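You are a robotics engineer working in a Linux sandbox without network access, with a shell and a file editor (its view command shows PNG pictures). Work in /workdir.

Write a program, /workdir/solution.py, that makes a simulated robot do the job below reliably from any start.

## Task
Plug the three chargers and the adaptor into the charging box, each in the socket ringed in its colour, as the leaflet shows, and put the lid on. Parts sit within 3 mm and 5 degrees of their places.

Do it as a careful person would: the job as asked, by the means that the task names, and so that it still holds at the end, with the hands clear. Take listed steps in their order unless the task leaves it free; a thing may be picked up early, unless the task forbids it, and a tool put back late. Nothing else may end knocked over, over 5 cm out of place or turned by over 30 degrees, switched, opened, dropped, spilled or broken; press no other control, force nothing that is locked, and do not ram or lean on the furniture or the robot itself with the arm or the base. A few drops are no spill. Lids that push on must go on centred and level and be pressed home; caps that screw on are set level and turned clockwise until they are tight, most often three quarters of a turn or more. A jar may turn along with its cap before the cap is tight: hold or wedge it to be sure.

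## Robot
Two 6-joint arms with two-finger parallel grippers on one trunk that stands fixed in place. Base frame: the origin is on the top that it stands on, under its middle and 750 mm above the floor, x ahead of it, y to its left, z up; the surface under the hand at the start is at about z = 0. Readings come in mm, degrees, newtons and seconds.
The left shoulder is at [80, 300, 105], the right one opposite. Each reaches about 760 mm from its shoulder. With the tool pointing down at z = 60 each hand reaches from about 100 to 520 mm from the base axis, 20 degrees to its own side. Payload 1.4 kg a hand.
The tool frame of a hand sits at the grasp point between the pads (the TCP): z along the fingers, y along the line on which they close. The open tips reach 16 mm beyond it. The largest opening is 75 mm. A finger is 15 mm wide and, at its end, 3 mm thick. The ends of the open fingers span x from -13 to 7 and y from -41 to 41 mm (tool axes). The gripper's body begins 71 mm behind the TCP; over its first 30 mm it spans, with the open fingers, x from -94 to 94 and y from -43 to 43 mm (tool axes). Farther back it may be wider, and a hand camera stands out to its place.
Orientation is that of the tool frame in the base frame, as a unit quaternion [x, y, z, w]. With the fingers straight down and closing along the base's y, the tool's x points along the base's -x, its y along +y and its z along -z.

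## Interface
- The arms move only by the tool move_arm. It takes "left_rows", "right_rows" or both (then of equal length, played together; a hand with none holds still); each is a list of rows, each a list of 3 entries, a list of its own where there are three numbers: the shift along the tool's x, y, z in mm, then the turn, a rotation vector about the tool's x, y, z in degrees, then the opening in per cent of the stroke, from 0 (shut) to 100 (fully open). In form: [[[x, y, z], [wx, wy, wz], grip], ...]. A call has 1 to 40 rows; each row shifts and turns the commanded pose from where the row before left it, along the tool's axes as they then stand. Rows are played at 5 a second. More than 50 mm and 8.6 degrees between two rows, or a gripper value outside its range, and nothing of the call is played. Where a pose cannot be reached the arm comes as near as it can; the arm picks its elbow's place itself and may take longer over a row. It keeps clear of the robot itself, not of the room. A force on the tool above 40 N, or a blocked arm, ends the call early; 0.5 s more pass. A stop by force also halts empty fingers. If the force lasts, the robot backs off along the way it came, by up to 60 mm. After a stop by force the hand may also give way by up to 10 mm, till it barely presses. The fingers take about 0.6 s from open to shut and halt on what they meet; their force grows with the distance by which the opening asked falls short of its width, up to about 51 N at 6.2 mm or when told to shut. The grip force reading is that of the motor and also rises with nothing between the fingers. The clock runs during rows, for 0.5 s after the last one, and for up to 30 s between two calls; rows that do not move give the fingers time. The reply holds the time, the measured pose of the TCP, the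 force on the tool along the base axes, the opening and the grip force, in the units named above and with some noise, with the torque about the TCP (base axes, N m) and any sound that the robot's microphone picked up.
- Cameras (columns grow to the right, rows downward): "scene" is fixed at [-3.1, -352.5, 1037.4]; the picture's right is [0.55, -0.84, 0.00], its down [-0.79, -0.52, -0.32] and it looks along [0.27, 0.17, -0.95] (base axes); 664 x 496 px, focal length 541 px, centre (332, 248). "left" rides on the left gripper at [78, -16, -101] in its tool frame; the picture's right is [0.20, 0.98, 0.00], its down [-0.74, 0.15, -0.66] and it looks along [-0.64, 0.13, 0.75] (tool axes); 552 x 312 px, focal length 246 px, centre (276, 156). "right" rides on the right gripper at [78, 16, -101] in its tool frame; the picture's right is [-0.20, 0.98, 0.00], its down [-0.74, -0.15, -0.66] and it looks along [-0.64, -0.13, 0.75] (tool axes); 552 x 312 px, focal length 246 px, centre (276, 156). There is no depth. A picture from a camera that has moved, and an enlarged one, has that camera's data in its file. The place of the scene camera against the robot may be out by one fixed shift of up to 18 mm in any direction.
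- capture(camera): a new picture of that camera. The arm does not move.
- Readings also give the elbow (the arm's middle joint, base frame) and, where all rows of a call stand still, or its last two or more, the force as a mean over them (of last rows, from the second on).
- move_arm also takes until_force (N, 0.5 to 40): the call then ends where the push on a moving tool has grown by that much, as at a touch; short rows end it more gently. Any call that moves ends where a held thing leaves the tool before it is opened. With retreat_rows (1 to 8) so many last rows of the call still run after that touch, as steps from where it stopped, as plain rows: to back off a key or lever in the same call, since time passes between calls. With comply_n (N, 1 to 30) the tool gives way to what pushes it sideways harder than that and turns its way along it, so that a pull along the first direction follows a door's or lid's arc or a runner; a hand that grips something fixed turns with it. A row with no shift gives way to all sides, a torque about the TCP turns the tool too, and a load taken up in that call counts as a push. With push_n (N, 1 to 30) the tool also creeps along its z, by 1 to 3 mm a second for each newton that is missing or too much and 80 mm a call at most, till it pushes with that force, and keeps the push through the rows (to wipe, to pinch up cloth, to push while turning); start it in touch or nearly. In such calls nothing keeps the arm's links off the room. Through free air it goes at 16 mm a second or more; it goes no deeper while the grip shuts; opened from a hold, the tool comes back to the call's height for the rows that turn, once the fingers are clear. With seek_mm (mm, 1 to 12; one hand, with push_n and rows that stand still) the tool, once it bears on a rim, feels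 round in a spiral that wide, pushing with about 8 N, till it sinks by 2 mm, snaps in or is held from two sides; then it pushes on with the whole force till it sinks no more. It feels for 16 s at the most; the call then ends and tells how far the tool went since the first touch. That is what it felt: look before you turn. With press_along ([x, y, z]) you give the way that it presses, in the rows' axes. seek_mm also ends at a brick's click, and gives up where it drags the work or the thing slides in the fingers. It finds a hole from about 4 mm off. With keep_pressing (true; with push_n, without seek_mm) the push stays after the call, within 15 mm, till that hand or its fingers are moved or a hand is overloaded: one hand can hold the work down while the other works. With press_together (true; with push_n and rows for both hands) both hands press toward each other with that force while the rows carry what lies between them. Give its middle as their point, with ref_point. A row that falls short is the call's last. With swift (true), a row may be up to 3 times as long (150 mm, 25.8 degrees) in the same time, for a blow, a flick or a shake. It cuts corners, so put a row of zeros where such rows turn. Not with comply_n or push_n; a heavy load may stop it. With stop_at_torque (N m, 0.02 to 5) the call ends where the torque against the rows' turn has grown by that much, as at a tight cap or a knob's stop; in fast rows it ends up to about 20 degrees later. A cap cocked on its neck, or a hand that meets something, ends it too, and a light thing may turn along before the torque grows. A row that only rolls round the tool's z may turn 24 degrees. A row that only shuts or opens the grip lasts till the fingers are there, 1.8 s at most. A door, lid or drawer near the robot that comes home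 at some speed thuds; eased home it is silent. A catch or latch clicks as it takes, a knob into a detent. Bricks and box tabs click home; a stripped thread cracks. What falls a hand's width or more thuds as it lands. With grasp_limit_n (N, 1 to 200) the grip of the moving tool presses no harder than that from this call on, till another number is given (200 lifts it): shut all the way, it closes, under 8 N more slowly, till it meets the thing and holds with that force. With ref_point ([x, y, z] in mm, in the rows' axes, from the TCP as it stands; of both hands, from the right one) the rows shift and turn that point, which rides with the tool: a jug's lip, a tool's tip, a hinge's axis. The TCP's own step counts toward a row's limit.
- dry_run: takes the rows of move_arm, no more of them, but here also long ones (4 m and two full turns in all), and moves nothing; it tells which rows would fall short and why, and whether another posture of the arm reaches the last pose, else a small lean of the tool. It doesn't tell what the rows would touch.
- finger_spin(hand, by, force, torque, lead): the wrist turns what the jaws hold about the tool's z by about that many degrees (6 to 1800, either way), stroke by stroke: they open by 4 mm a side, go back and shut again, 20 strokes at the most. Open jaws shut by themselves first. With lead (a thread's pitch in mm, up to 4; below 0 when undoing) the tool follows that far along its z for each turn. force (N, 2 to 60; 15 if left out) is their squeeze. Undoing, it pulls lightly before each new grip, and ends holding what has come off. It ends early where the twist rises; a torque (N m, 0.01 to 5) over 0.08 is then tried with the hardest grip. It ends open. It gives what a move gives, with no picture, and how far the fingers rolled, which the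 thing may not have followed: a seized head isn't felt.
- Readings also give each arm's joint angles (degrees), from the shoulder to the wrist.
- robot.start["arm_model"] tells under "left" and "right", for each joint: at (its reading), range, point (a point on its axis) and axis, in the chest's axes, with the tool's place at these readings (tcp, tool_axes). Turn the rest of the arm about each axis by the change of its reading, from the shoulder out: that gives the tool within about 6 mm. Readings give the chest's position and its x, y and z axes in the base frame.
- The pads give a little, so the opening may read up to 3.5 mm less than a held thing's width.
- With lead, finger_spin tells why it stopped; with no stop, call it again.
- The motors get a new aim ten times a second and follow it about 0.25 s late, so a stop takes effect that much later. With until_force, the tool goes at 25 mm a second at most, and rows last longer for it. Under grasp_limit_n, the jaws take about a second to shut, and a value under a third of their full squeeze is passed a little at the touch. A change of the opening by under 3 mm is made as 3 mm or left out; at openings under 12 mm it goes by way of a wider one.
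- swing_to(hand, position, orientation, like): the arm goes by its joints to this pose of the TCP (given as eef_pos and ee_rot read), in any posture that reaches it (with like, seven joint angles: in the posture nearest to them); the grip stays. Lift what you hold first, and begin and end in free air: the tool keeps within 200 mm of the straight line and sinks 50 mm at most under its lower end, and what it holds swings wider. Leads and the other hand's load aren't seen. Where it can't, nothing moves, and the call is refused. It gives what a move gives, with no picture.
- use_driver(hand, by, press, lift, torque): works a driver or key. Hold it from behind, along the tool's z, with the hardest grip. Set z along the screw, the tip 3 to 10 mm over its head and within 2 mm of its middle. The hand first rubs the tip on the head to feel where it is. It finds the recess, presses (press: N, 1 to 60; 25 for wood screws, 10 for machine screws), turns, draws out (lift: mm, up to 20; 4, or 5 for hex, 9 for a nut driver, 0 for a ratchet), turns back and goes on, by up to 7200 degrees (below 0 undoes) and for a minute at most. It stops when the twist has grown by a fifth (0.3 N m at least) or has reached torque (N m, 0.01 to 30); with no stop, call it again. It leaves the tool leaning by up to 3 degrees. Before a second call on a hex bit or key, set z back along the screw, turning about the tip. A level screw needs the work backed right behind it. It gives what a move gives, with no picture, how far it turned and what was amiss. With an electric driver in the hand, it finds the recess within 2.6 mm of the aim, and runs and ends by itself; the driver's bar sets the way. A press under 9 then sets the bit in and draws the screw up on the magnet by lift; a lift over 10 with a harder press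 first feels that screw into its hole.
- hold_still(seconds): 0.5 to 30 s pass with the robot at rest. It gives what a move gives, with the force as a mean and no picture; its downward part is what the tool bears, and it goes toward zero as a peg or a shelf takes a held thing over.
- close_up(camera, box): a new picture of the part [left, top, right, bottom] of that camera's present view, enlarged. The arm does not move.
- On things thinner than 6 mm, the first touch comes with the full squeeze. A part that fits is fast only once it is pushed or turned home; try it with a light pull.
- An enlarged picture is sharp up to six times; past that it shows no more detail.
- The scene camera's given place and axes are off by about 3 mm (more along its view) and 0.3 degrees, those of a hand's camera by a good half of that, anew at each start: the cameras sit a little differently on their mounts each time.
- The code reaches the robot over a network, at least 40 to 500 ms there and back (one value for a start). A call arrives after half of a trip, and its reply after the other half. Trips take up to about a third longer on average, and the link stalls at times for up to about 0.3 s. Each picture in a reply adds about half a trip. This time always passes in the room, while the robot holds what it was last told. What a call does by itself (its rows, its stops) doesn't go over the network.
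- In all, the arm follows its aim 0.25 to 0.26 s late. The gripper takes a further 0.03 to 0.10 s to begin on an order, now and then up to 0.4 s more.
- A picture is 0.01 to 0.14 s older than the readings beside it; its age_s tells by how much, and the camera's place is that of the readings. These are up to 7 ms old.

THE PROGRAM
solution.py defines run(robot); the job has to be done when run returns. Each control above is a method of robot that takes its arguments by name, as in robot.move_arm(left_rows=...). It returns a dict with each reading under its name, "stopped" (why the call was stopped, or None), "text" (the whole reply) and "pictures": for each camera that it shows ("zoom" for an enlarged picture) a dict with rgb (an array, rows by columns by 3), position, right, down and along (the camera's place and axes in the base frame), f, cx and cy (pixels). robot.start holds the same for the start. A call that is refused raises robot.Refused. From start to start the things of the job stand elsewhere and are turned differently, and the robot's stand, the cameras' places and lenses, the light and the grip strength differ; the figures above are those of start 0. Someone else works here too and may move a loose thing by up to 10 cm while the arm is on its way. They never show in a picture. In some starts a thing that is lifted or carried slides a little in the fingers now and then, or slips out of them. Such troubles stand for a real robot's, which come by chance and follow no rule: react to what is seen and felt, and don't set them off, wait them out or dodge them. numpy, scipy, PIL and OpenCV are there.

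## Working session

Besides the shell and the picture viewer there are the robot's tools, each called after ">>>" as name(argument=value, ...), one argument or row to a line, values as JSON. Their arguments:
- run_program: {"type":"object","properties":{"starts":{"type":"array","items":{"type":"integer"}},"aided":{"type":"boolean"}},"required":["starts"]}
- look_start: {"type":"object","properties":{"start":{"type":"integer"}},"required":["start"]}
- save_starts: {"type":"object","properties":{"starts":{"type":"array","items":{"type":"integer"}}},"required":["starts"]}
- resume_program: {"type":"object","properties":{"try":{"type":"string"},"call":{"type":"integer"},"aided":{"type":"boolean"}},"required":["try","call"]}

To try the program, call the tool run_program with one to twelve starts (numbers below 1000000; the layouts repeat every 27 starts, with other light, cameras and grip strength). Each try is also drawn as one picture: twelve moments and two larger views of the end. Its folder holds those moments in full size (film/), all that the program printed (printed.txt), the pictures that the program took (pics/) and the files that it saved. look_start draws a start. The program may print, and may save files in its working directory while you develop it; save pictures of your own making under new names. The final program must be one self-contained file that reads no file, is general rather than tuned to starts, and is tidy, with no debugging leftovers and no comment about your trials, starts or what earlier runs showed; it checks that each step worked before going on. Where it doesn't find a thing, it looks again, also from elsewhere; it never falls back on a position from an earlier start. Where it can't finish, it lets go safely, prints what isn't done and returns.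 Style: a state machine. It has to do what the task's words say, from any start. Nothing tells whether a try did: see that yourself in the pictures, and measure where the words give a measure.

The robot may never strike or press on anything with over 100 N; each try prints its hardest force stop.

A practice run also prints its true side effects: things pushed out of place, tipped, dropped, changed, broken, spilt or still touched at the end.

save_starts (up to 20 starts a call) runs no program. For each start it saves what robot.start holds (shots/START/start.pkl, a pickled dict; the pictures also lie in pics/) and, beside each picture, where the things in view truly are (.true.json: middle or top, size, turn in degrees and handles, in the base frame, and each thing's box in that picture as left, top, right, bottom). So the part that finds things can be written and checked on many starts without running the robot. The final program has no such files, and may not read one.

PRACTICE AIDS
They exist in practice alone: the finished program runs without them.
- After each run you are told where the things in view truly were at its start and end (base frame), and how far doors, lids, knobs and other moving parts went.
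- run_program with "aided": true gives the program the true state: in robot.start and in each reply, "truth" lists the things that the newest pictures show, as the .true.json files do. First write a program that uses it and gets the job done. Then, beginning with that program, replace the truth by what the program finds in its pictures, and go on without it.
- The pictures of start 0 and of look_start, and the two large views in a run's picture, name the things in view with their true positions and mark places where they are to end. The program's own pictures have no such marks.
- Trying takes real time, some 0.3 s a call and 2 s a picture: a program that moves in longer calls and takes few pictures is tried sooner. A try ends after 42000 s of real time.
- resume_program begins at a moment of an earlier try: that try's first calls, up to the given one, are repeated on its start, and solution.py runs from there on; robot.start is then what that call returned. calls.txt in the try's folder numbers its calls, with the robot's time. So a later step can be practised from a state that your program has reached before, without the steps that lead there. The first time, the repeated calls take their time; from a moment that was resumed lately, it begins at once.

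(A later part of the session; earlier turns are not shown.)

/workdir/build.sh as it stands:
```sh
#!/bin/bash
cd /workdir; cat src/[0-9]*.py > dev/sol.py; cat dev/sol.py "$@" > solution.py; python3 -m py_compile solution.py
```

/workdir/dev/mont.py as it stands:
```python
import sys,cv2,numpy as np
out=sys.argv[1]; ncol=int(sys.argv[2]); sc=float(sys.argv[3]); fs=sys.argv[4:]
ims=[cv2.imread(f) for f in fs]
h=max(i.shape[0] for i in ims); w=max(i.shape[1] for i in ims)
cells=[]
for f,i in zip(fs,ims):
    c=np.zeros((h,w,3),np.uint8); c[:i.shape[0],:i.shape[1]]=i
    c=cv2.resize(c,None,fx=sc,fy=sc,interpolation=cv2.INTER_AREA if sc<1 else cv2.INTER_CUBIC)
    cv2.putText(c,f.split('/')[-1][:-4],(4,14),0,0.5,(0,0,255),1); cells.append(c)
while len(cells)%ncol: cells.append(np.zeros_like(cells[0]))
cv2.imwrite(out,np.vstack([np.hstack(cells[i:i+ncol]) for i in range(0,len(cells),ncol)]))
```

View /workdir/view/m483a.png

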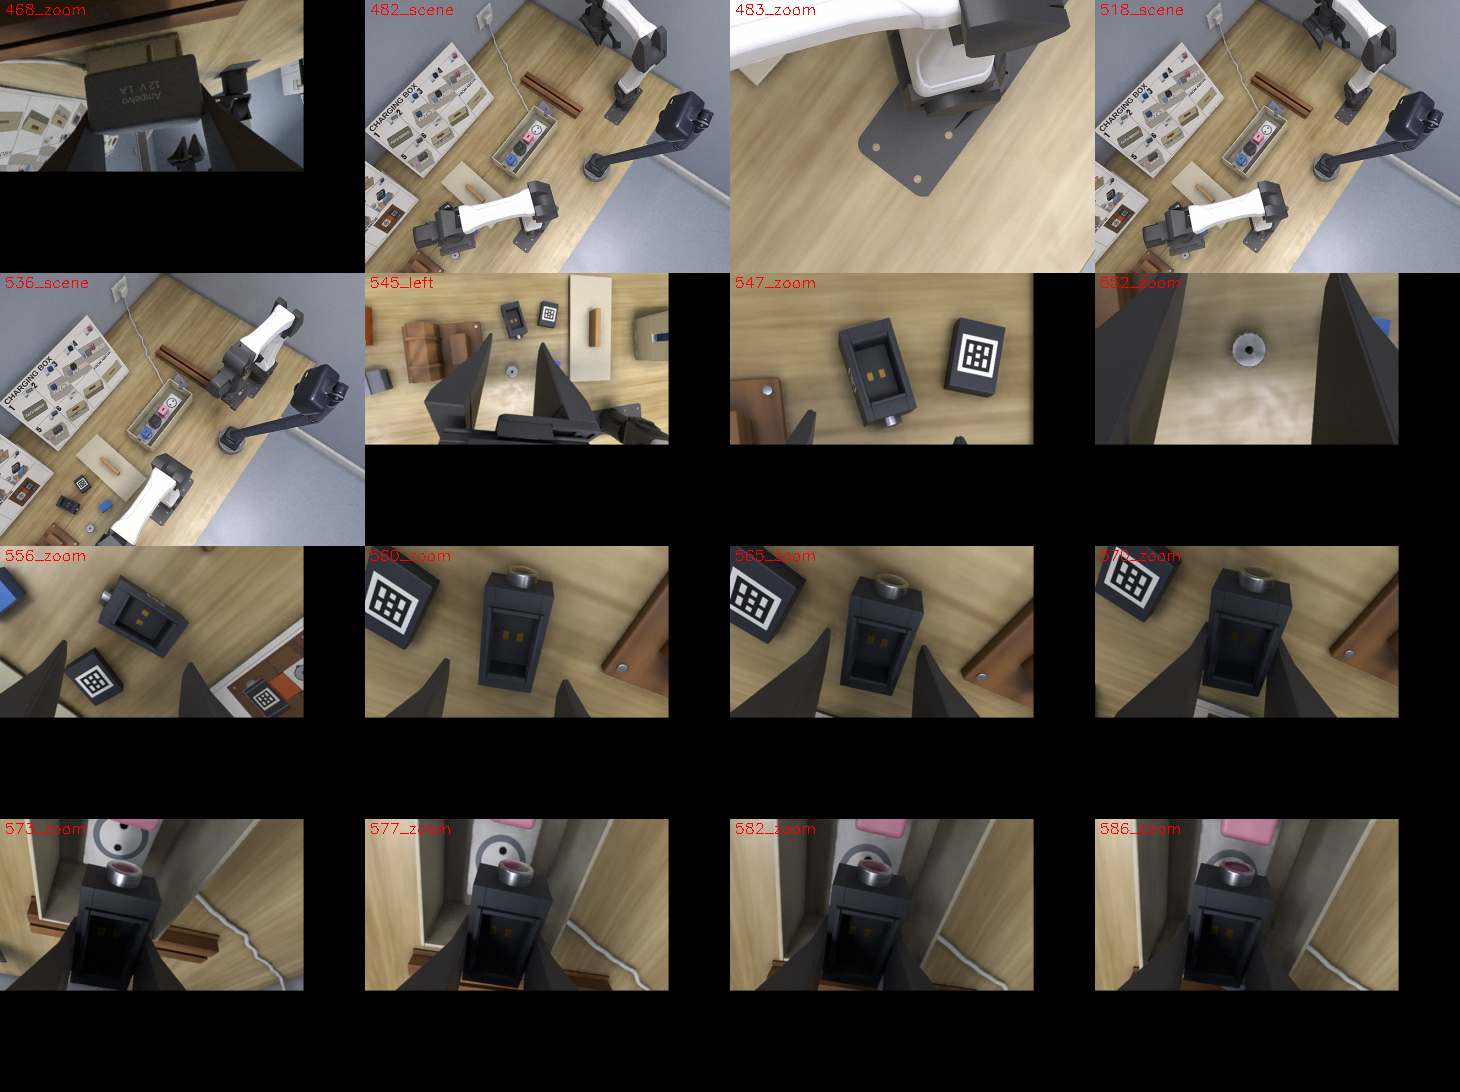

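```bash
cd /workdir && sed -n 1954,2060p solution.py
```

```text
        if not np.isfinite(cost) and self.inspected_by:
            self.part.not_at += [self.part.centre()] * bool(self.part.merit < Eyes.SURE)
            self.lose(self.part, "cannot be taken where it lies")
        if not np.isfinite(cost):
            self.arm = min(self.arms.values(), key=lambda arm: np.linalg.norm(self.part.centre() - BASES[arm.side]))
            self.grasp = None
        if self.inspected_by is not self.arm:
            return self.inspect
        if not self.commit(self.part.pose @ self.grasp.frame):
            return self.choose
        return self.sight_box if self.part is self.world.lid else self.take

    def inspect(self):
        """Look at the part from close by, from a second place if the first tells too little."""
        arm, part = self.arm, self.part
        self.calibrate(arm)
        arm.set_opening(STROKE)
        near = self.grasp and arm.solve(part.pose @ self.grasp.frame)
        for anew in (False, True):
            if (self.inspect_lid if part is self.world.lid else self.inspect_plug)(near, anew):
                self.inspections = self.inspections + 1 if self.inspected_by else 1
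                self.inspected_by = arm
                self.count_setback(f"neither arm can take the {part.name} part", self.inspections > 2)
                return self.choose
        part.not_at.append(part.centre())
        self.lose(part, "is not where it was")

    def inspect_lid(self, near, anew):
        lid = self.part
        handle = lid.solids()[1].corners()[1::2]
        if not any(self.look_at(self.arm, handle, far, near, anew=anew) for far in ((240, 290), (170, 200))):
            return False
        if self.world.covered():
            lid.pose = self.eyes.track(self.arm.side, lid, 6, 3).pose
        return self.refine(lid, 6, 2).made_out()

    def inspect_plug(self, near, anew):
        arm, plug, holder = self.arm, self.part, self.world.holder
        corners = plug.solids()[0].corners()
        tips = carry(plug.pose, [(s * PIN_SPACING / 2, 0, 3 - PIN_LENGTH) for s in (-1, 1)])
        targets = np.vstack([corners[np.argsort(corners[:, 2])[4:]], tips])
        if not self.look_at(arm, targets, (160, 190, 230), near, 10, anew):
            return False
        if min(block.distance(plug.centre()) for block in holder.solids()) < 70:
            self.refine(holder, 5, 1.5, plug.centre())
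        needed = Eyes.LIKELY if plug.merit > Eyes.SURE else max(Eyes.LIKELY, Eyes.SURE - 0.02 - 0.01 * self.setbacks)
        fit = self.eyes.identify(arm.side, plug, plug.centre(), odd_poses=True)
        if fit.merit < needed:
            fit = self.eyes.search(arm.side, self.eyes.view(arm.side), plug, odd_poses=True)
        return fit is not None and fit.merit >= needed and self.found(plug, fit, fit.pose)

    def sight_box(self):
        """The lid will hide the box: measure it beforehand, from above and from the posture that puts the lid on."""
        _, station = self.plan.next_station(self.arm, self.grasp)
        box = self.world.box
        if station.final and not self.world.covered():
            self.open_box = self.overlook(box, box.pose, (5, 5, 7), 0.6)
            tool = station.pose @ self.grasp.frame
            tool = shift(z=self.arm.headroom(tool, 25, 15)) @ tool
            self.travel(self.arm, raised(self.world, self.arm, self.arm.solve(tool), tool[2, 3] + 20)[-1])
            self.arm.settle(tool, 1.5, 2, 8)
            self.measure_box(self.eyes.view(self.arm.side, box.corners()))
            box.pose, self.box_sighted = shift(*-self.sight_errors[self.arm.side]) @ box.pose, True
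        return self.take

    def take(self):
        arm, part, grasp = self.arm, self.part, self.grasp
        self.inspected_by = None
        tool = part.pose @ grasp.frame
        room = self.world.room(arm, arm.solve(tool), grasp.opening(4.5), [part])[0][0]
        arm.set_opening(grasp.opening(np.clip(2 + room / 2, 3.5, 10)))
        clear = part.corners()[:, 2].max() - carry(tool, (0, 0, FINGER_TIP))[2]
        height = self.hover(tool, max(25, clear + 14))
        for _ in range(3):
            self.follow(part, 2, 2)
            arm.settle(shift(z=min(height, clear + 7)) @ part.pose @ grasp.frame, 1.0, 4, 6)
            goal = shift(z=1.5) @ part.pose @ grasp.frame
            if arm.sink(goal):
                break
            arm.line(shift(z=height) @ goal, 8)
        else:
            raise Setback(f"the fingers met something at the {part.name} part")
        self.refine(part, 1, 1)
        arm.settle(part.pose @ grasp.frame, 1.2, 2)
        arm.as_taken = arm.gripped = arm.in_hand = inverse(grasp.squared(inverse(part.pose) @ arm.tool()))
        arm.set_opening(0)
        if not -5 < arm.width() - grasp.width < 2.5 + grasp.slack:
            raise Setback(f"the fingers did not close on the {part.name} part")
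        arm.held, part.merit, self.setbacks_before_hold = part, 1.0, self.setbacks
        self.lift(arm, 35)
        self.check_hold()
        return self.bring

    def check_hold(self, view=None):
        """Make sure that the arm still holds its part, and measure how; returns whether it has slid."""
        arm = self.arm
        part, before = arm.held, arm.in_hand
        if arm.width() < self.grasp.width - 7:
            arm.held, self.attempt, part.pose = None, None, arm.tool() @ before
            self.lose(part, "has slipped out")
        if self.grasp.slack:
            return False
        if view is None:
            corners = part.corners(arm.tool() @ before)
            view = self.eyes.view(arm.side, np.vstack([corners + 10, corners - 10]))
        fit, good_enough = self.eyes.held(arm, view, 1.0, 0.6), Eyes.SURE
        for shifts, turns in ((5, 8), (13, 12)):
```

```bash
cd /workdir && sed -n 1009,1337p solution.py
```

```text
def stencils(thing, cells):
    """For each paint and height: weights that ask for it where a thing has it, and against it close by."""
    def stencil(wanted, unwanted):
        return wanted / wanted.sum() - unwanted / unwanted.sum()

    small, out = isinstance(thing, Plug), collections.defaultdict(float)
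    for block in thing.solids(thing.resting("back", 0, 0, 0) if small else np.eye(4)):
        if block.paint:
            low, high = block.corners().min(0), block.corners().max(0)
            beyond = np.maximum(low[:2] - cells, cells - high[:2]).max(-1)
            close_by = np.abs(beyond - (25 if small else 10)) < 6
            out[block.paint, high[2] * (0.7 if small else 1)] += stencil(beyond <= 0, close_by)
    for (*middle, height), inner, outer, paint in thing.marks:
        if paint:
            radius = np.linalg.norm(cells - middle, axis=-1)
            ring = stencil((radius > inner - 0.5) & (radius < outer + 0.5), radius < inner - 3)
            out["white", height] -= ring
            if paint in ("blue", "pink"):
                out[paint, height] += ring
    return out


def likely_spots(view, thing, free, count):
    """Poses from above (x, y, yaw) at which the view's colours best match the thing's."""
    small = isinstance(thing, Plug)
    reach = int((thing.size.max() / 2 if small else 145) / CELL) + 9
    cells = np.moveaxis(np.mgrid[-reach:reach + 1, -reach:reach + 1], 0, -1) * CELL
    yaws = range(0, 180, 45) if small else range(0, 360 if thing.marks else 180, 5)
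    dull, wooden = 1, np.maximum(view.likeness("wood"), view.likeness("brown"))
    if view.fingers and thing.name in ("black", "grey"):  # the lamp's gleam on the wood has their hue
        light, around = view.gleam()
        dull = np.clip((0.2 - light + around) / 0.5, 0, 1)
        wooden = np.maximum(wooden, np.clip(3 * (light - 0.05), 0, 0.6))
    layers = {}
    for paint, height in stencils(thing, cells):
        layer = from_above(view, dull * view.likeness(paint), height)
        layers[paint, height] = np.where(in_sight(view, height), layer, np.float32(0.05))
    matches = np.array([sum(cv2.filter2D(layers[key], -1, stencil) for key, stencil in turned.items())
                        for turned in (stencils(thing, cells @ turn("z", yaw)[:2, :2]) for yaw in yaws)])
    best = np.where(free, matches.max(0), 0)
    if small:
        rim = np.abs(np.linalg.norm(cells, axis=-1) - thing.size.max() / 2 - 27) < 7
        wooden = in_sight(view, 0) * from_above(view, wooden, 0)
        best *= np.minimum(0.3 + 1.5 * cv2.filter2D(wooden, -1, rim / rim.sum()), 1)
    peaks = np.argwhere((best == ndimage.maximum_filter(best, 11)) & (best > 0.12))
    peaks = sorted(map(tuple, peaks), key=lambda cell: -best[cell])[:count]
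    return [(*GRID[cell][:2], yaws[matches[(slice(None),) + cell].argmax()]) for cell in peaks]


class Eyes:
    """The cameras: takes views, and finds the world's things in them."""

    SURE, LIKELY, PLAUSIBLE, FAINT = 0.55, 0.46, 0.38, 0.2  # merits of a fit

    def __init__(self, link, world):
        self.link, self.world = link, world
        pictures = link.robot.start["pictures"]
        self.lenses = {name: (picture["f"], (picture["cx"], picture["cy"]), np.array(picture["rgb"].shape[1::-1]))
                       for name, picture in pictures.items()}
        self.woods = {name: wood_tone(picture["rgb"]) for name, picture in pictures.items()}
        scene = pictures["scene"]
        axes = Rotation.from_matrix(np.c_[scene["right"], scene["down"], scene["along"]])
        self.scene_pose = pose(axes.as_matrix(), scene["position"])

    def register(self):
        """Correct the scene camera's place by where it sees the arms' feet."""
        fit = Fit(self.view("scene"), make_feet(), np.eye(4), Doubt(shift(60), 10, 0.3)).scatter(3000).polish()
        if fit.merit > 0.05:
            self.scene_pose = inverse(fit.pose) @ self.scene_pose

    def camera_pose(self, camera):
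        arm = self.world.arms.get(camera)
        return arm.tool() @ arm.mount() if arm else self.scene_pose

    def view(self, camera, around=None, sharpest=3.0):
        """A new view, enlarged round some points to `sharpest` pixels a mm at the most."""
        where, (f, centre, size), box = self.camera_pose(camera), self.lenses[camera], None
        if around is not None:
            local = carry(inverse(where), around)
            pixels = (f * local[:, :2] / np.maximum(local[:, 2:], 20) + centre).clip(0, size)
            part = max((np.ptp(pixels, axis=0) / size).max(), f / abs(local[:, 2].mean()) / sharpest, 0.18)
            if part < 0.85:
                corner = ((pixels.min(0) + pixels.max(0) - part * size) / 2).clip(0, size - part * size)
                box = np.r_[corner, corner + part * size].round().astype(int).tolist()
        fingers, balls = [], []
        for arm in self.world.arms.values():
            centres, radii = arm.balls(arm.joints(), arm.width())
            balls += [(*BASES[arm.side][:2], z, 45) for z in (30, 90)]
            if arm.side == camera:
                fingers = [carry(arm.tool(), piece) for piece in finger_outlines(arm.width())]
            else:
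                balls += np.c_[centres[0], radii + 6][radii > 4].tolist()
        return View(self.link.picture(camera, box), where, self.woods[camera], fingers, balls)

    def doubt(self, camera, frame, shifts, turns):
        """Doubt about a thing in a frame of its own, with that about the camera's pose."""
        doubt = Doubt(frame, shifts, turns)
        if camera not in self.world.arms:
            return doubt.also(frame, (3, 3, 7), 0.4)
        arm = self.world.arms[camera]
        looseness = (10.0, 6.0, 3.5, 2.5, 1.8, 1.4, 1.0)[min(len(arm.sightings), 6)]
        return doubt.also(arm.tool(), 1.3 * looseness, 0.35 * looseness)

    def others(self, thing):
        """The blocks that may hide a thing."""
        blocks = [block for other in self.world.things([thing]) for block in other.solids()
                  if other.merit > self.SURE or not isinstance(other, Plug)]
        for arm in self.world.arms.values():
            if arm.held not in (None, thing):
                blocks += arm.held.solids(arm.tool() @ arm.in_hand)
        return blocks

    def grounded(self, fit):
        """A fit's pose, slid along the line of sight till the thing rests on what lies under it."""
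        thing, where, eye = fit.thing, fit.pose, fit.view.eye
        if isinstance(thing, Plug):
            seen, lowest = carry(where, thing.middle), thing.solids(where)[0].corners()[:, 2].min()
            floors = self.world.floors(thing, seen) | {RAIL_TOP if where[2, 2] > 0.9 else 0.0}
            rise = min((floor - lowest for floor in floors), key=abs)
        elif where[2, 3] > BOX_HEIGHT / 2:
            return where
        else:
            seen, rise = where[:3, 3] + (0, 0, 20), -where[2, 3]
            where = standing(*where[:2, 3], heading(where), where[2, 3])
        return pose(None, (seen - eye) * rise / (seen[2] - eye[2])) @ where

    def fit(self, camera, view, thing, start, shifts, turns):
        """An unrefined fit, doubtful about level axes through the thing's middle."""
        middle = carry(start, thing.middle)
        frame = standing(*middle[:2], heading(start), middle[2])
        return Fit(view, thing, start, self.doubt(camera, frame, shifts, turns), self.others(thing))

    def plug_guesses(self, view, plug, point, faces):
        """Resting poses of a plug whose middle lies on the ray through a point."""
        ray, holder = point - view.eye, self.world.holder

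        def on_ray(height):
            return view.eye + ray * (height - view.eye[2]) / ray[2]

        guesses = []
        for face, floor in itertools.product(faces, self.world.floors(plug, on_ray(50))):
            spot = on_ray(carry(plug.resting(face, 0, 0, 0, floor), plug.middle)[2])
            guesses += [plug.resting(face, *spot[:2], yaw, floor) for yaw in range(0, 360, 15)]
        if self.world.over_box(on_ray(50)):
            guesses += [shift(z=proud) @ self.world.seats(plug)[0] for proud in (0, 5, 10, 15)]
        upright = on_ray(RAIL_TOP + plug.middle[2])
        if holder.pose is None:
            guesses += [plug.resting("bottom", *upright[:2], yaw, RAIL_TOP) for yaw in range(0, 360, 15)]
        elif (np.abs(place := carry(inverse(holder.pose), upright))[:2] < (150, 25)).all():
            guesses += [holder.pose @ plug.resting("bottom", place[0], 0, yaw, RAIL_TOP)
                        for yaw in ((0,) if plug.symmetric else (0, 180))]
        return guesses

    @staticmethod
    def proof(fit):
        """What a plug's fit gains by a whole, sharp shape, or loses where it might be any plain block."""
        share, sharpness, (count, pins) = fit.share(), fit.edges()[1], fit.pins()
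        if count <= 8:
            return min(0.0, share - 0.45) - (0.0 if fit.pose[2, 2] > 0.9 else 0.08)
        shape = max(0.0, min(sharpness, pins + 0.1, share) - 0.78)
        return min(0.0, share - 0.45) + 0.4 * min(0.0, pins - 0.6) + shape

    def best_rest(self, camera, view, plug, point, faces, height=0.3, tilt=0.5):
        """The best fit of a plug that rests on one of some faces, with these doubts about its height and tilt."""
        fits = [self.fit(camera, view, plug, guess, (5, 5, height), (tilt, tilt, 6)).scatter(150)
                for guess in self.plug_guesses(view, plug, point, faces)]
        fits = sorted(fits, key=lambda fit: -fit.merit)[:8]
        fits = [self.fit(camera, view, plug, fit.pose, (2, 2, height), (tilt, tilt, 3)).polish() for fit in fits]
        for fit in sorted(fits, key=lambda fit: -fit.merit)[:3]:
            leaning = self.fit(camera, view, plug, fit.pose, 3, (7, 7, 4)).scatter(900).polish()
            leaning.merit -= 0.05 if self.world.room_for(plug, leaning.pose) < 8 else 0.15
            fits.append(leaning)
        for fit in fits:
            fit.merit += self.proof(fit)
        return max(fits, key=lambda fit: fit.merit)

    def identify(self, camera, plug, point, odd_poses=False):
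        """The best fit of a plug near a point; with odd poses, also as it may lie after a fall."""
        view = self.view(camera, Block(point - 48, point + 48).corners(), 2.4)
        fits = [self.best_rest(camera, view, plug, point, ("back",) if plug.symmetric else ("back", "front"))]
        if odd_poses and fits[0].merit <= self.SURE:
            fits.append(self.best_rest(camera, view, plug, point, ("left", "right", "top")))
            unclear = self.FAINT / 2 < max(fit.merit for fit in fits) <= self.SURE
            if unclear and plug.last_pose is not None and camera in self.world.arms:
                slants = [faces for faces in SLANTS if not plug.symmetric or faces[0] in ("back", "left")]
                fits.append(self.best_rest(camera, view, plug, point, slants, height=5, tilt=9))
        return max(fits, key=lambda fit: fit.merit)

    def locate(self, camera, thing, guess, shifts, turns):
        """The fit of a big thing near a guess; a row of rings is tried both ways round."""
        around = thing.corners(guess)
        view = self.view(camera, np.vstack([around + shifts * 3, around - shifts * 3]))
        guesses = [guess] + [guess @ standing(0, SOCKETS["blue"] + SOCKETS["grey"], 180)] * bool(thing.marks)
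        fits = [self.fit(camera, view, thing, guess, (shifts, shifts, 0.1), (0.1, 0.1, turns)) for guess in guesses]
        return max((fit.scatter(3000).polish() for fit in fits), key=lambda fit: fit.merit)

    def lid_on_rim(self, camera, view):
        """The fit of a lid that has fallen onto the box, or None."""
        lid = self.world.lid
        if lid.last_pose is None or lid.last_pose[2, 3] < BOX_HEIGHT / 2:
            return None
        fit = None
        guess = standing(*lid.last_pose[:2, 3], heading(lid.last_pose), BOX_HEIGHT)
        for shifts, turns in ((15, 8), (4, 4)):
            fit = self.fit(camera, view, lid, fit.pose if fit else guess, shifts, turns).scatter(9000).polish()
        return fit if fit.merit > self.LIKELY else None

    def search(self, camera, view, thing, odd_poses=False):
        """The best fit of a thing anywhere in a view, or None."""
        if thing is self.world.lid and (fit := self.lid_on_rim(camera, view)):
            return fit
        best = None
        free = self.world.table.within.copy()
        taken = [other.solids()[0] for other in self.world.things([thing])
                 if isinstance(other, Plug) and other.merit > self.SURE]
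        for block in taken + FIXTURES[:-1]:
            free &= block.distance(GRID + (0, 0, 20)) > 5
        for place in thing.not_at:
            free &= np.linalg.norm(GRID[..., :2] - place[:2], axis=-1) > 35
        for x, y, yaw in likely_spots(view, thing, free, 6 if isinstance(thing, Plug) else 3):
            if isinstance(thing, Plug):
                fit = self.identify(camera, thing, np.array([x, y, 0.7 * thing.size[1]]), odd_poses)
                fit.merit -= np.clip((self.world.astray(thing, (x, y)) - 300) / 400, 0, 0.2)
            else:
                fit = self.locate(camera, thing, standing(x, y, yaw), 9, 2.5)
            if fit.merit > (best.merit if best else self.PLAUSIBLE):
                best = fit
            elif fit.merit > self.FAINT:
                thing.hunches.append((fit.merit, *carry(fit.pose, thing.middle)[:2]))
            if fit.merit > self.SURE:
                break
        return best

    def track(self, camera, thing, shifts, turns, near=None):
        """The fit of a thing that should be where it was, in a view of it or of the part near a point."""
        around = thing.corners() if near is None else Block(near - 70, near + 70).corners()
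        view = self.view(camera, np.vstack([around + 12, around - 12]))
        return self.fit(camera, view, thing, thing.pose, shifts, turns).scatter(900).polish()

    def held(self, arm, view, shifts, turns):
        """The fit of what an arm holds; the fingers leave it free only in their own plane."""
        doubt = Doubt(arm.tool() @ shift(z=8), (shifts, 0.7, shifts), (0.8, turns, 0.8))
        fit = Fit(view, arm.held, arm.tool() @ arm.gripped, doubt, self.others(arm.held), True)
        return fit.scatter(int(max(900, 300 * shifts))).polish()

    @staticmethod
    def sign_of_pins(fit):
        """Above 0 where a held plug's pins are at the end that its fit has them, below 0 where they are not."""
        other = Fit(fit.view, fit.thing, fit.pose @ fit.thing.end_for_end, fit.doubt, fit.others, True)
        return sum(sign * (strength - 0.4) for sign, (count, strength) in ((1, fit.pins()), (-1, other.pins()))
                   if count > 12)


# ---------------------------------------------------------------- free space

# The arms' feet and shoulders, and the scene camera's pole.
FIXTURES = make_feet().blocks + [Post(pose(None, base), 48, 140) for base in BASES.values()] + [
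    Post(np.eye(4), 51, 55), Post(np.eye(4), 35, 105), Block((-300, -24, 0), (20, 24, 900))]
CLUTTER = 35.0  # the height of things that are no part of the job


class World:
    """What is known of the table, and how much room an arm has over it."""

    def __init__(self, arms):
        self.arms = arms
        self.box, self.holder, self.lid = make_box(), make_holder(), make_lid()
        self.plugs = make_plugs()
        self.table = TableMap()
        self.chance = np.random.default_rng(0)
        self.shunned = []  # arms, poses of their tools that have not worked, and what these cost from now on

    def things(self, without=()):
        return [thing for thing in [self.box, self.holder, self.lid] + self.plugs
                if thing.pose is not None and thing not in without
                and all(thing is not arm.held for arm in self.arms.values())]

    def solids(self, without=()):
        blocks = [block for thing in self.things(without) for block in thing.solids()]
        if self.box.pose is not None:
            cord = self.box.pose @ standing(55, -108, -30)
            blocks += [Block((0, -12, 0), (length, 12, height), frame=cord) for length, height in ((45, 20), (300, 6))]
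        return blocks + FIXTURES

    def over_box(self, point):
        return self.box.pose is not None and bool((np.abs(carry(inverse(self.box.pose), point)[:2]) < (50, 125)).all())

    def covered(self):
        """Whether the lid lies on the box."""
        return self.lid.pose is not None and self.lid.pose[2, 3] > BOX_HEIGHT / 2

    def floors(self, plug, point):
        """The heights at which a plug may lie near a point: once it has been lost, also on top of things."""
        heights = {0.0}
        for thing in self.things(self.plugs) if plug.last_pose is not None else ():
            for block in thing.blocks:
                top = block.corners()[:, 2].max()
                if min(top, *block.half[:2]) > 8 and block.at(thing.pose).distance(np.r_[point[:2], top]) < 22:
                    heights.add(top)
        return heights

    def astray(self, thing, place):
        """How far a place lies from the box, the holder and where a thing was last."""
        poses = [where for where in (self.box.pose, self.holder.pose, thing.last_pose) if where is not None]
        return min((np.linalg.norm(where[:2, 3] - place) for where in poses), default=0.0)

    def in_holder(self, thing):
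        return isinstance(thing, Plug) and thing.face() == "bottom" and not self.over_box(thing.centre())

    def seats(self, thing):
        """The poses in which a plug or the lid may end."""
        if thing is self.lid:
            return [self.box.pose @ standing(0, 0, yaw, BOX_HEIGHT - LID_LIP) for yaw in (90, -90)]
        yaws = (90, -90) if thing.symmetric else (90,)
        return [self.box.pose @ standing(0, SOCKETS[thing.name], yaw, STRIP_TOP) for yaw in yaws]

    def socket_under(self, thing):
        """The seat of a plug whose pins already stand in their holes, or None."""
        for seat in self.seats(thing) if isinstance(thing, Plug) else ():
            step = offset(seat, thing.pose)
            if np.linalg.norm(step[:2]) < 5 and step[2] < PIN_LENGTH - 3 and gap(seat, thing.pose)[1] < 10:
                return seat
        return None

    def plugged_in(self, plug, seat):
        """From now on the plug is part of the box."""
        self.box.blocks.append(plug.blocks[0].at(seat))
        self.plugs.remove(plug)
```

```bash
cd /workdir; P=runs/091_start483/pics; python3 dev/mont.py view/m483b.png 3 0.85 $P/462_zoom.png $P/465_zoom.png $P/468_zoom.png $P/484_zoom.png $P/487_zoom.png $P/488_zoom.png $P/491_zoom.png $P/492_zoom.png $P/493_right.png $P/502_zoom.png $P/503_zoom.png $P/504_right.png; sed -n 1,103p src/35_things.py; cat dev/tail.py
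```

```text
# ---------------------------------------------------------------- the things

PIN_LENGTH, PIN_SPACING, PIN_RADIUS = 19.0, 19.0, 2.0
BOX_HEIGHT, STRIP_TOP, RAIL_TOP = 82.0, 34.5, 27.0
RING_RADII, HOLE_RADIUS = (16.2, 21.0), 3.0
LID_LIP, LID_TOP, HANDLE_TOP, HANDLE_WIDTH = 6.0, 10.0, 35.0, 12.0
SOCKETS = {"blue": 88.0, "black": 36.0, "pink": -16.0, "grey": -68.0}  # in the leaflet's order


class Thing:
    """A rigid thing made of blocks; pose is None until it has been seen.

    Its marks are flat rings: (middle, inner radius, outer radius, paint).
    """

    def __init__(self, name, blocks, spacing, marks=()):
        self.name, self.blocks, self.spacing, self.marks = name, blocks, spacing, marks
        self.pose = self.last_pose = self.first_pose = None
        self.middle = np.zeros(3)
        self.not_at = []  # places where something else was taken for it
        self.hunches = []  # merits and places of fits too weak to count
        self.merit = 0.0  # of the best fit at its present place

    def centre(self):
        return carry(self.pose, self.middle)

    def corners(self, at=None):
        return np.vstack([block.corners() for block in self.solids(at)])

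    def solids(self, at=None):
        return [block.at(self.pose if at is None else at) for block in self.blocks]

    def surface(self, spacing=9.0):
        """Points along the blocks' edges, to test the thing when it is carried."""
        points = []
        for block in self.blocks:
            ticks = [np.linspace(-h, h, max(2, int(2 * h / spacing) + 1)) for h in block.half]
            grid = np.array(list(itertools.product(*ticks)))
            points.append(carry(block.frame, grid[(np.abs(grid) >= block.half - 1e-6).sum(1) >= 2]))
        return np.vstack(points)


class Plug(Thing):
    """Origin between the pins' roots, x along the pair of pins, pins along -z."""

    def __init__(self, name, width, depth, height, overhang=0.0):
        size, middle = np.array([width, depth, height]), np.array([-overhang, 0, height / 2])
        pins = [Block((x - PIN_RADIUS, -PIN_RADIUS, -PIN_LENGTH), (x + PIN_RADIUS, PIN_RADIUS, 0), PIN_RADIUS)
                for x in (-PIN_SPACING / 2, PIN_SPACING / 2)]
        super().__init__(name, [Block(middle - size / 2, middle + size / 2, 3.0, name)] + pins, 2.0)
        self.size, self.middle, self.symmetric = size, middle, overhang == 0
        self.end_for_end = shift(-2 * overhang) @ turn("z", 180)  # leaves its body as it is
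        self.trust = 0.0  # in which end has the pins

    def resting(self, face, x, y, yaw, floor=0.0):
        """Its pose with its body's middle over x, y, on a face of LIES or aslant on the edge of two."""
        turned = turn("z", yaw) @ (LIES[face] if face in LIES else SLANTS[face])
        height = floor + np.abs(turned[2, :3]) @ self.size / 2
        return shift(x, y, height) @ turned @ pose(None, -self.middle)

    def face(self):
        return max(LIES, key=lambda name: LIES[name][2, :3] @ self.pose[2, :3])


LIES = {"back": turn("x", 90), "front": turn("x", -90), "left": turn("y", -90),
        "right": turn("y", 90), "top": turn("x", 180), "bottom": np.eye(4)}
SLANTS = {(a, b): pose(Rotation.align_vectors([(0, 0, 1)], [LIES[a][2, :3] + LIES[b][2, :3]])[0].as_matrix())
          for a, b in itertools.combinations(LIES, 2) if abs(LIES[a][2, :3] @ LIES[b][2, :3]) < 0.5}


def make_plugs():
    return [Plug("blue", 34, 26, 34), Plug("black", 40, 34, 42),
            Plug("pink", 36, 28, 38), Plug("grey", 66, 40, 36, overhang=16.0)]


def make_box():
    """Origin under its middle, y along the row of sockets toward the blue one."""
    walls = [Block((x, -130, 0), (x + 3, 130, BOX_HEIGHT), 0.5) for x in (-55, 52)]
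    walls += [Block((-52, y, 0), (52, y + 3, BOX_HEIGHT), 0.5) for y in (-130, 127)]
    marks = [((0, y, STRIP_TOP), *RING_RADII, name) for name, y in SOCKETS.items()]
    marks += [((0, y + s * PIN_SPACING / 2, STRIP_TOP), 0, HOLE_RADIUS, None)
              for y in SOCKETS.values() for s in (-1, 1)]
    return Thing("box", walls + [Block((-25.5, -102, 0), (25.5, 118, STRIP_TOP), 1.0, "white")], 4.5, marks)


def make_holder():
    """Origin under its middle, x along the slot."""
    rails = [Block((-140, y, 4), (140, y + 20, RAIL_TOP), 0.5, "brown") for y in (-24.25, 4.25)]
    return Thing("holder", rails + [Block((-140, -30, 0), (140, 30, 4), 0.5)], 3.5)


def make_lid():
    """Origin under its middle, x along its length."""
    return Thing("lid", [
        Block((-131, -56, LID_LIP), (131, 56, LID_TOP), 0.5, "pale"),
        Block((-45, -HANDLE_WIDTH / 2, LID_TOP), (45, HANDLE_WIDTH / 2, HANDLE_TOP), 2.0, "brown")], 3.0)


def make_feet():
    """The plates that the arms stand on."""
    return Thing("feet", [Block((x - 36, y - 100, 0), (x + 36, y + 100, 4), 0.5) for x, y, _ in BASES.values()], 3.0)




# ======================================================= dev hooks
import pickle as _pk, time as _time, traceback as _tb, functools as _ft, os as _os
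np.set_printoptions(precision=1,suppress=True,linewidth=200)
_NAMES={'blue':'blue charger','black':'black charger','pink':'pink charger','grey':'grey adaptor','box':'charging box','holder':'charger holder','lid':'charging box lid'}
_S=dict(truth={},calls=0,job=None,log=[],n=0,state='',fits=[],pic=None)
def _true(thing):
    t=_S['truth'].get(_NAMES.get(thing.name))
    if t is None: return None
    if isinstance(thing,Plug): return np.array(t['centre'])
    return np.array(t['centre'])*[1,1,0]
def _mid(thing,P): return carry(P,(thing.middle[0],0,(thing.size[2]-19)/2)) if isinstance(thing,Plug) else P[:3,3]
def _log(*a): _S['log'].append(f"[{_S['calls']}] "+' '.join(str(x) for x in a))
class _Robot:
    def __init__(s,r): s.r=r; s.start=r.start; s.Refused=r.Refused; s.note(r.start)
    def note(s,rep):
        for t in rep.get('truth') or []: _S['truth'][t['name']]=t
    def __getattr__(s,n):
        def f(**k):
            rep=getattr(s.r,n)(**k); _S['calls']+=1; s.note(rep)
            if n=='move_arm':
                o={a:b for a,b in k.items() if 'rows' not in a}; side='left' if 'left_rows' in k else 'right'
                txt=[l for l in rep['text'].split('\n') if not l.startswith(('left','right','chest','clock','stops so far'))]
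                cut=[l for l in rep['text'].split('\n') if 'out of reach' in l]
                if cut: _log('   CUT',_S['state'],len(k[side+'_rows']),'rows:',cut[0].split('can: ')[-1][:150])
                if rep['stopped'] or o or txt or abs(rep[side+'_wrist_force'][2])>9: _log('   move',o,np.array(rep[side+'_wrist_force']),np.array(rep[side+'_ft_torque'])*10,txt)
            if n=='dry_run' and 'short' in rep['text']: _log('   dry',rep['text'][:150])
            return rep
        return f
def _draw(f,tag):
    v=f.view; im=v.rgb.clip(0,255).astype(np.uint8); im=cv2.resize(im,None,fx=1.5,fy=1.5,interpolation=cv2.INTER_CUBIC)
    for p,w in zip((f.sketch.pixels+.5)*1.5-.5,f.sketch.weights): cv2.circle(im,tuple((p*16).clip(-1e6,1e6).astype(int).tolist()),15,(0,255,0) if w>.5 else (255,255,0),-1,cv2.LINE_AA,4)
    cv2.imwrite(f'f{_S["calls"]:03d}_{tag}.jpg',im[:,:,::-1],[1,88])
def _ev(f):
    k=f.sketch; P=f.pose[None]; w,st=k.strength(P,0,slice(None)); x=''
    if isinstance(f.thing,Plug): n,ps=f.pins(); x=f' ha{k.likeness(P,[k.halo])[0]:.2f} pin{n:.0f}/{ps:.2f}'
    return f'm{f.merit:.2f} sh{w[0]/k.whole:.2f} st{st[0]:.2f} li{k.likeness(P,k.patches)[0]:.2f}'+x
def _report(f,tag):
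    if f is None: _log(' ',tag,'none'); return
    if getattr(f,'told',0): return
    f.told=1; t=_true(f.thing); e='' if t is None else _mid(f.thing,f.pose)-t; o=offset(f.start,f.pose)
    _log(' ',tag,f.thing.name,_ev(f),'moved',o[:3],np.degrees(o[3:]),'err',e,*(['true',_S['truth'][_NAMES[f.thing.name]]['centre'],_S['truth'][_NAMES[f.thing.name]].get('tilt')] if f.held and t is not None else []))
    _draw(f,f'{tag}_{f.thing.name}')
    v=f.view; _S['fits'].append(dict(call=_S['calls'],tag=tag,name=f.thing.name,pic=v.picture,cam=v.pose,wood=v.wood0,fingers=v.fingers,balls=v.balls0,start=f.start,doubt=f.doubt.parts,others=[(b.half,b.radius,b.frame) for b in f.others],held=f.held,pose=f.pose,truth=_S['truth'].get(_NAMES.get(f.thing.name))))
_vi=View.__init__
def _vinit(s,picture,camera,wood,fingers=(),balls=()):
    _vi(s,picture,camera,wood,fingers,balls); s.picture={k:picture[k] for k in('rgb','f','cx','cy')}; s.wood0=wood; s.balls0=balls
View.__init__=_vinit
_depth=[0]
def _wrap(cls,name,after):
    old=getattr(cls,name)
    @_ft.wraps(old)
    def new(s,*a,**k):
        _depth[0]+=1
        try: r=old(s,*a,**k)
        finally: _depth[0]-=1
        after(s,r,*a); return r
    setattr(cls,name,new)
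_wrap(Eyes,'identify',lambda s,r,*a:_report(r,'identify'))
_wrap(Fit,'polish',lambda s,r,*a:_depth[0]==0 and _report(r,'held' if r.held else 'fit'))
def _settled(s,r,goal,*a):
    o=offset(s.tool(),goal); _log('   settle',o[:3],np.degrees(o[3:]))
_old_settle=Arm.settle
def _settle(s,goal,*a,**k):
    c=_S['calls']; _old_settle(s,goal,*a,**k); o=offset(s.tool(),goal); _log('   settle',_S['calls']-c,o[:3],np.degrees(o[3:]))
Arm.settle=_settle
_old_cal=Arm.calibrate
def _cal(s,c):
    before=offset(s.tool(),c@inverse(s.mount())); _old_cal(s,c); _log('   cal',np.degrees(s.joints()).round(),'pre',before[:3],np.degrees(before[3:]))
    if len(s.sightings)==6: _log('   errors',np.degrees(s.errors[:6]),s.errors[6:9],np.degrees(s.errors[9:12]),s.errors[12:],'res',np.array([gap(s.tool(q)@s.mount(),c) for q,c in s.sightings]).T.tolist().__repr__()[:0],np.array([gap(s.tool(q)@s.mount(),c) for q,c in s.sightings]).max(0))
Arm.calibrate=_cal
_olm=Job.lid_miss
def _lm(s,w):
    r=_olm(s,w); _log('   lid_miss',np.r_[r[0],r[1],r[2]],_S['truth']['charging box lid']['centre'],_S['truth']['charging box']['centre']); return r
Job.lid_miss=_lm
_oov=Job.overlook
def _ov(s,thing,where,*a):
    r=_oov(s,thing,where,*a); T=_S['truth']
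    if r is None: _log('   OVERLOOK',thing.name,'none')
    elif thing.name=='lid' and T:
        true=np.array(T['charging box lid']['centre'])-T['charging box']['centre']-(0,0,53); _log('   OVERLOOK lid seen',(r-where)[:3,3],'true',true,'err',(r-where)[:3,3]-true)
    else: _log('   OVERLOOK',thing.name,(r-where)[:3,3])
    return r
Job.overlook=_ov
_ogo=Arm.go
def _go(s,path):
    _ogo(s,path); d,a=gap(s.tool(),s.tool(path[-1]))
    if d>12 or a>3: _log('   GOGAP',round(float(d),1),round(float(a),1),'cut' if s.link.fell_short else '')
Arm.go=_go
def _tilt(T): return round(math.degrees(math.atan2(T[2,0],-T[2,2])))
_print=print
def print(*a,**k): _log(*a); _print(*a,**k) if str(a[0])[0]!=' ' else None
import io as _io, zlib as _z, base64 as _b64
_SNAP=None
class _P(_pk.Pickler):
    def persistent_id(s,o):
        if isinstance(o,_Robot): return 'robot'
        if isinstance(o,type) and o.__module__==Job.__module__: return o.__name__
def _snap(job,n):
    b=_io.BytesIO(); _P(b).dump((job,n,_S['calls'],_S['truth'])); open(f'snap_{_S["calls"]:03d}_{n}.bin','wb').write(_z.compress(b.getvalue()))
def _unsnap(data,robot):
    class U(_pk.Unpickler):
        def persistent_load(s,i): return robot if i=='robot' else globals()[i]
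    return U(_io.BytesIO(_z.decompress(data))).load()
def run(robot):
    t0=_time.time(); robot=_Robot(robot)
    if _SNAP:
        job,n,_S['calls'],_S['truth']=_unsnap(_b64.b64decode(_SNAP),robot); state=getattr(job,n)
        upgrade(job)
        if '_patch' in globals(): state=_patch(job) or state
    else: job=Job(robot); state=job.begin
    _S['job']=job
    try:
        while state:
            n=_S['state']=state.__name__; x=''
            if n=='take': x=f'{job.part.name} {job.arm.side} w{job.grasp.width} tilt {_tilt(job.part.pose@job.grasp.frame)} q{np.degrees(job.arm.solve(job.part.pose@job.grasp.frame)).round()}'
            if n in('set_down','insert','cover'): x=f'{job.station.kind} {job.station.pose[:3,3].round()} tilt {_tilt(job.hand_for(job.station.pose))} q{np.degrees(job.arm.solve(job.hand_for(job.station.pose))).round()}'
            _snap(job,n); _log('==',n,x,f"t={job.link.readings['clock']:.0f} real={_time.time()-t0:.0f}")
            try: state=state()
            except Setback as setback:
                _log('!! SETBACK',setback); _print('setback',n,setback,end='; '); state=job.recover(setback)
    except Exception: _log(_tb.format_exc()); _print(_tb.format_exc()[-300:])
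    finally:
        open('log.txt','w').write('\n'.join(_S['log'])+'\n'); _pk.dump(_S['fits'],open('fits.pkl','wb'))
```

View /workdir/view/m483b.png

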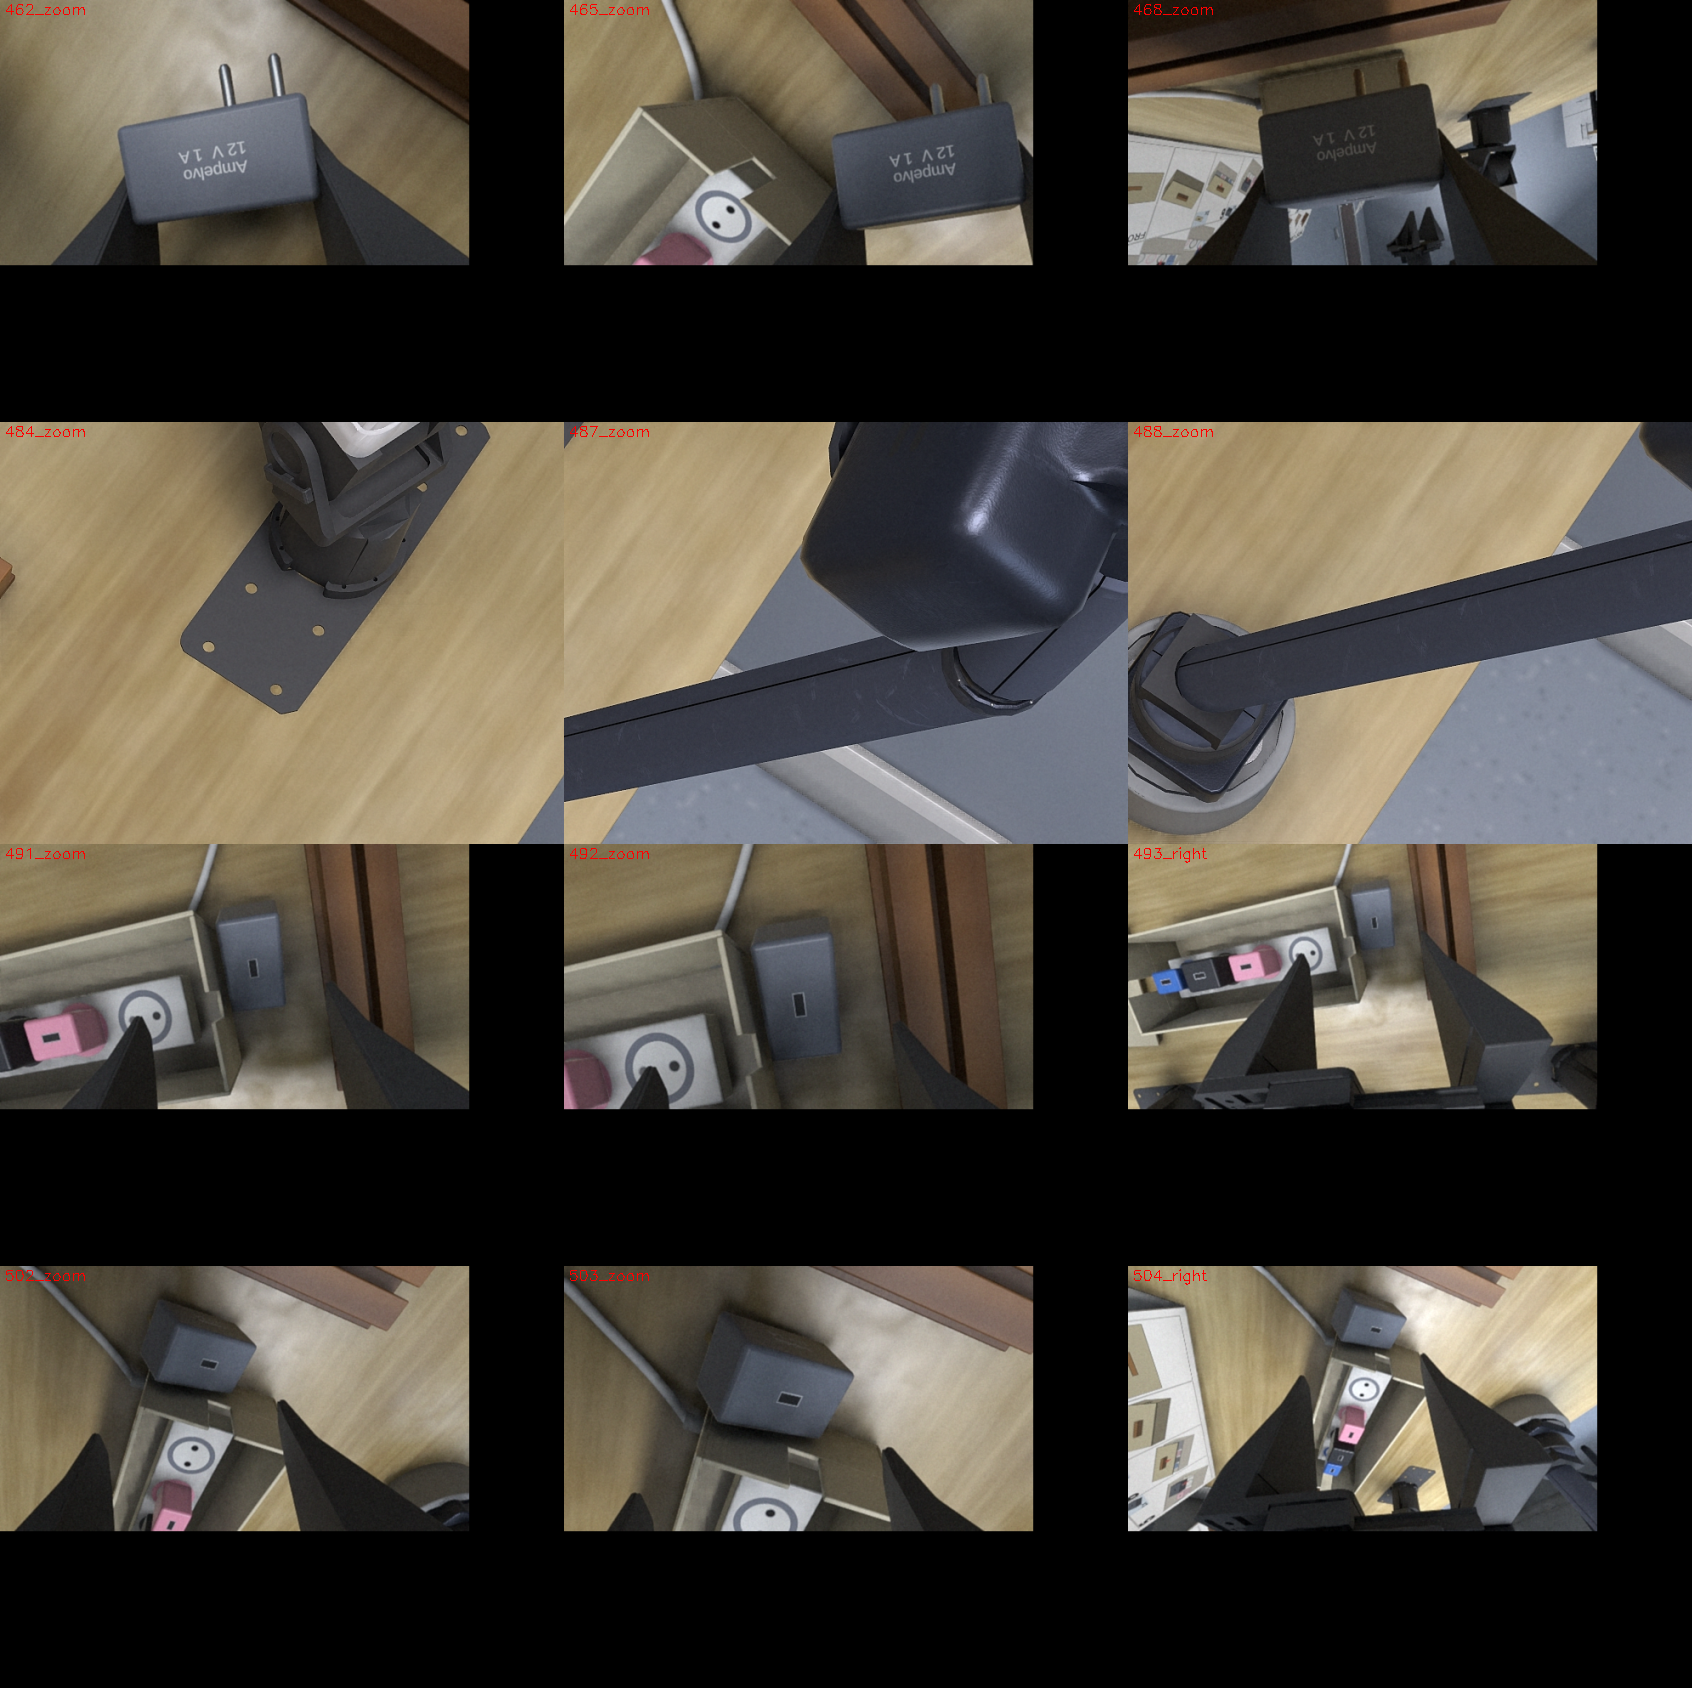

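```bash
cd /workdir; ./build.sh dev/tail.py && cat dev/resume.sh dev/drops.py dev/verdict.py; ls runs | awk -F_ '{print $1}' | uniq | tr '\n' ' '; ls runs/*/log.txt | wc -l; df -h /workdir | tail -1
```

```text
#!/bin/bash
# usage: dev/resume.sh runs/010_start1/snap_048_insert.bin [extra.py] -> builds solution.py that resumes from this snapshot
cd /workdir; echo "_SNAP='$(base64 -w0 $1)'" > /tmp/snap.py; shift; ./build.sh dev/tail.py dev/upgrade.py /tmp/snap.py "$@"

# ---- dev: drop plugs on purpose somewhere along their carries
_D=dict(n=collections.Counter(),rng=None)
_hover=Job.hover
def _hover2(s,tool,height,least=30):
    arm=s.arm; p=arm.held
    if _D['rng'] is None: _D['rng']=np.random.default_rng(int(abs(s.world.plugs[0].first_pose[0,3])*10) if s.world.plugs else 0)
    rng=_D['rng']
    if isinstance(p,Plug) and _D['n'][p.name]<2 and s.station is not None and (s.world.in_holder(p) or rng.random()<0.45):
        _D['n'][p.name]+=1
        for other in s.arms.values():
            if other is not arm: s.park(other)
        rows=route(s.world,arm,arm.solve(shift(z=arm.headroom(tool,height,least))@tool))
        k=int(rng.integers(1,max(2,int(len(rows)*(0.6 if s.station.kind=='socket' else 1.0)))+1))
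        arm.go(rows[:k]); at=carry(arm.tool()@arm.in_hand,p.middle)
        arm.set_opening(75); arm.set_opening(0); s.setbacks=0
        s.link.picture('scene'); t=_S['truth'].get(_NAMES[p.name])
        _log('## DROP',p.name,'to',s.station.kind,f'row {k}/{len(rows)} from',at.round(),'->',t['centre'],'tilt',t.get('tilt'),'yaw',t.get('yaw'),t.get('foot_top_z'))
        raise Setback('TEST')
    return _hover(s,tool,height,least)
Job.hover=_hover2
_np=Job.next_part
def _np2(s):
    r=_np(s)
    return s.finish if not s.world.plugs else r
_np2.__name__='next_part'
Job.next_part=_np2
_pp=_print
def _print(*a,**k):
    if a[0]!='setback': _pp(*a,**k)
import sys,glob,re; sys.path.insert(0,'/workdir/dev')
from snap import *
Z={'blue charger':(88,42),'black charger':(36,46),'pink charger':(-16,44),'grey adaptor':(-84,43),'charging box lid':(0,94)}
for d in sorted(sum([glob.glob(f'/workdir/runs/{a}*') for a in sys.argv[1:]],[])):
    fs=sorted(glob.glob(d+'/snap_*.bin'),key=lambda f:int(f.split('snap_')[1].split('_')[0]))
    if not fs: continue
    j=load(fs[-1]); t=j.truth; b=np.array(t['charging box']['centre']); out=''
    for n,(y,z) in Z.items():
        e=np.array(t[n]['centre'])-[b[0],b[1]+y,z]; out+=f" {n.split()[0][:4]}{'' if np.abs(e).max()<1.5 else e.round().astype(int).tolist()}"
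    if not __import__("os").path.exists(d+"/log.txt"): print(d,"NO LOG"); continue
    log=open(d+'/log.txt').read()
    F=[np.linalg.norm(np.array(x.split(),float)) for x in re.findall(r'move \{[^}]*\} \[([^\]]*)\]',log)]
    print(d.split('/')[-1],out,'| waiting',len(j.waiting),'setbacks',log.count('SETBACK'),'press_top',log.count('== press_top'),'takes',log.count('== take'),f'maxF {max(F+[0]):.0f}','EXC'*('Traceback' in log))
003 004 005 006 007 008 009 010 011 012 013 014 015 016 017 018 019 020 021 022 023 024 025 026 027 028 029 030 031 032 033 034 035 036 037 038 039 040 041 042 043 044 045 046 051 052 053 054 055 056 057 058 059 060 061 062 063 064 065 066 067 068 069 070 071 072 073 074 075 076 077 078 079 080 081 082 083 084 085 086 087 088 089 090 091 194
/dev/vda        252G   20G   63G  24% /
```

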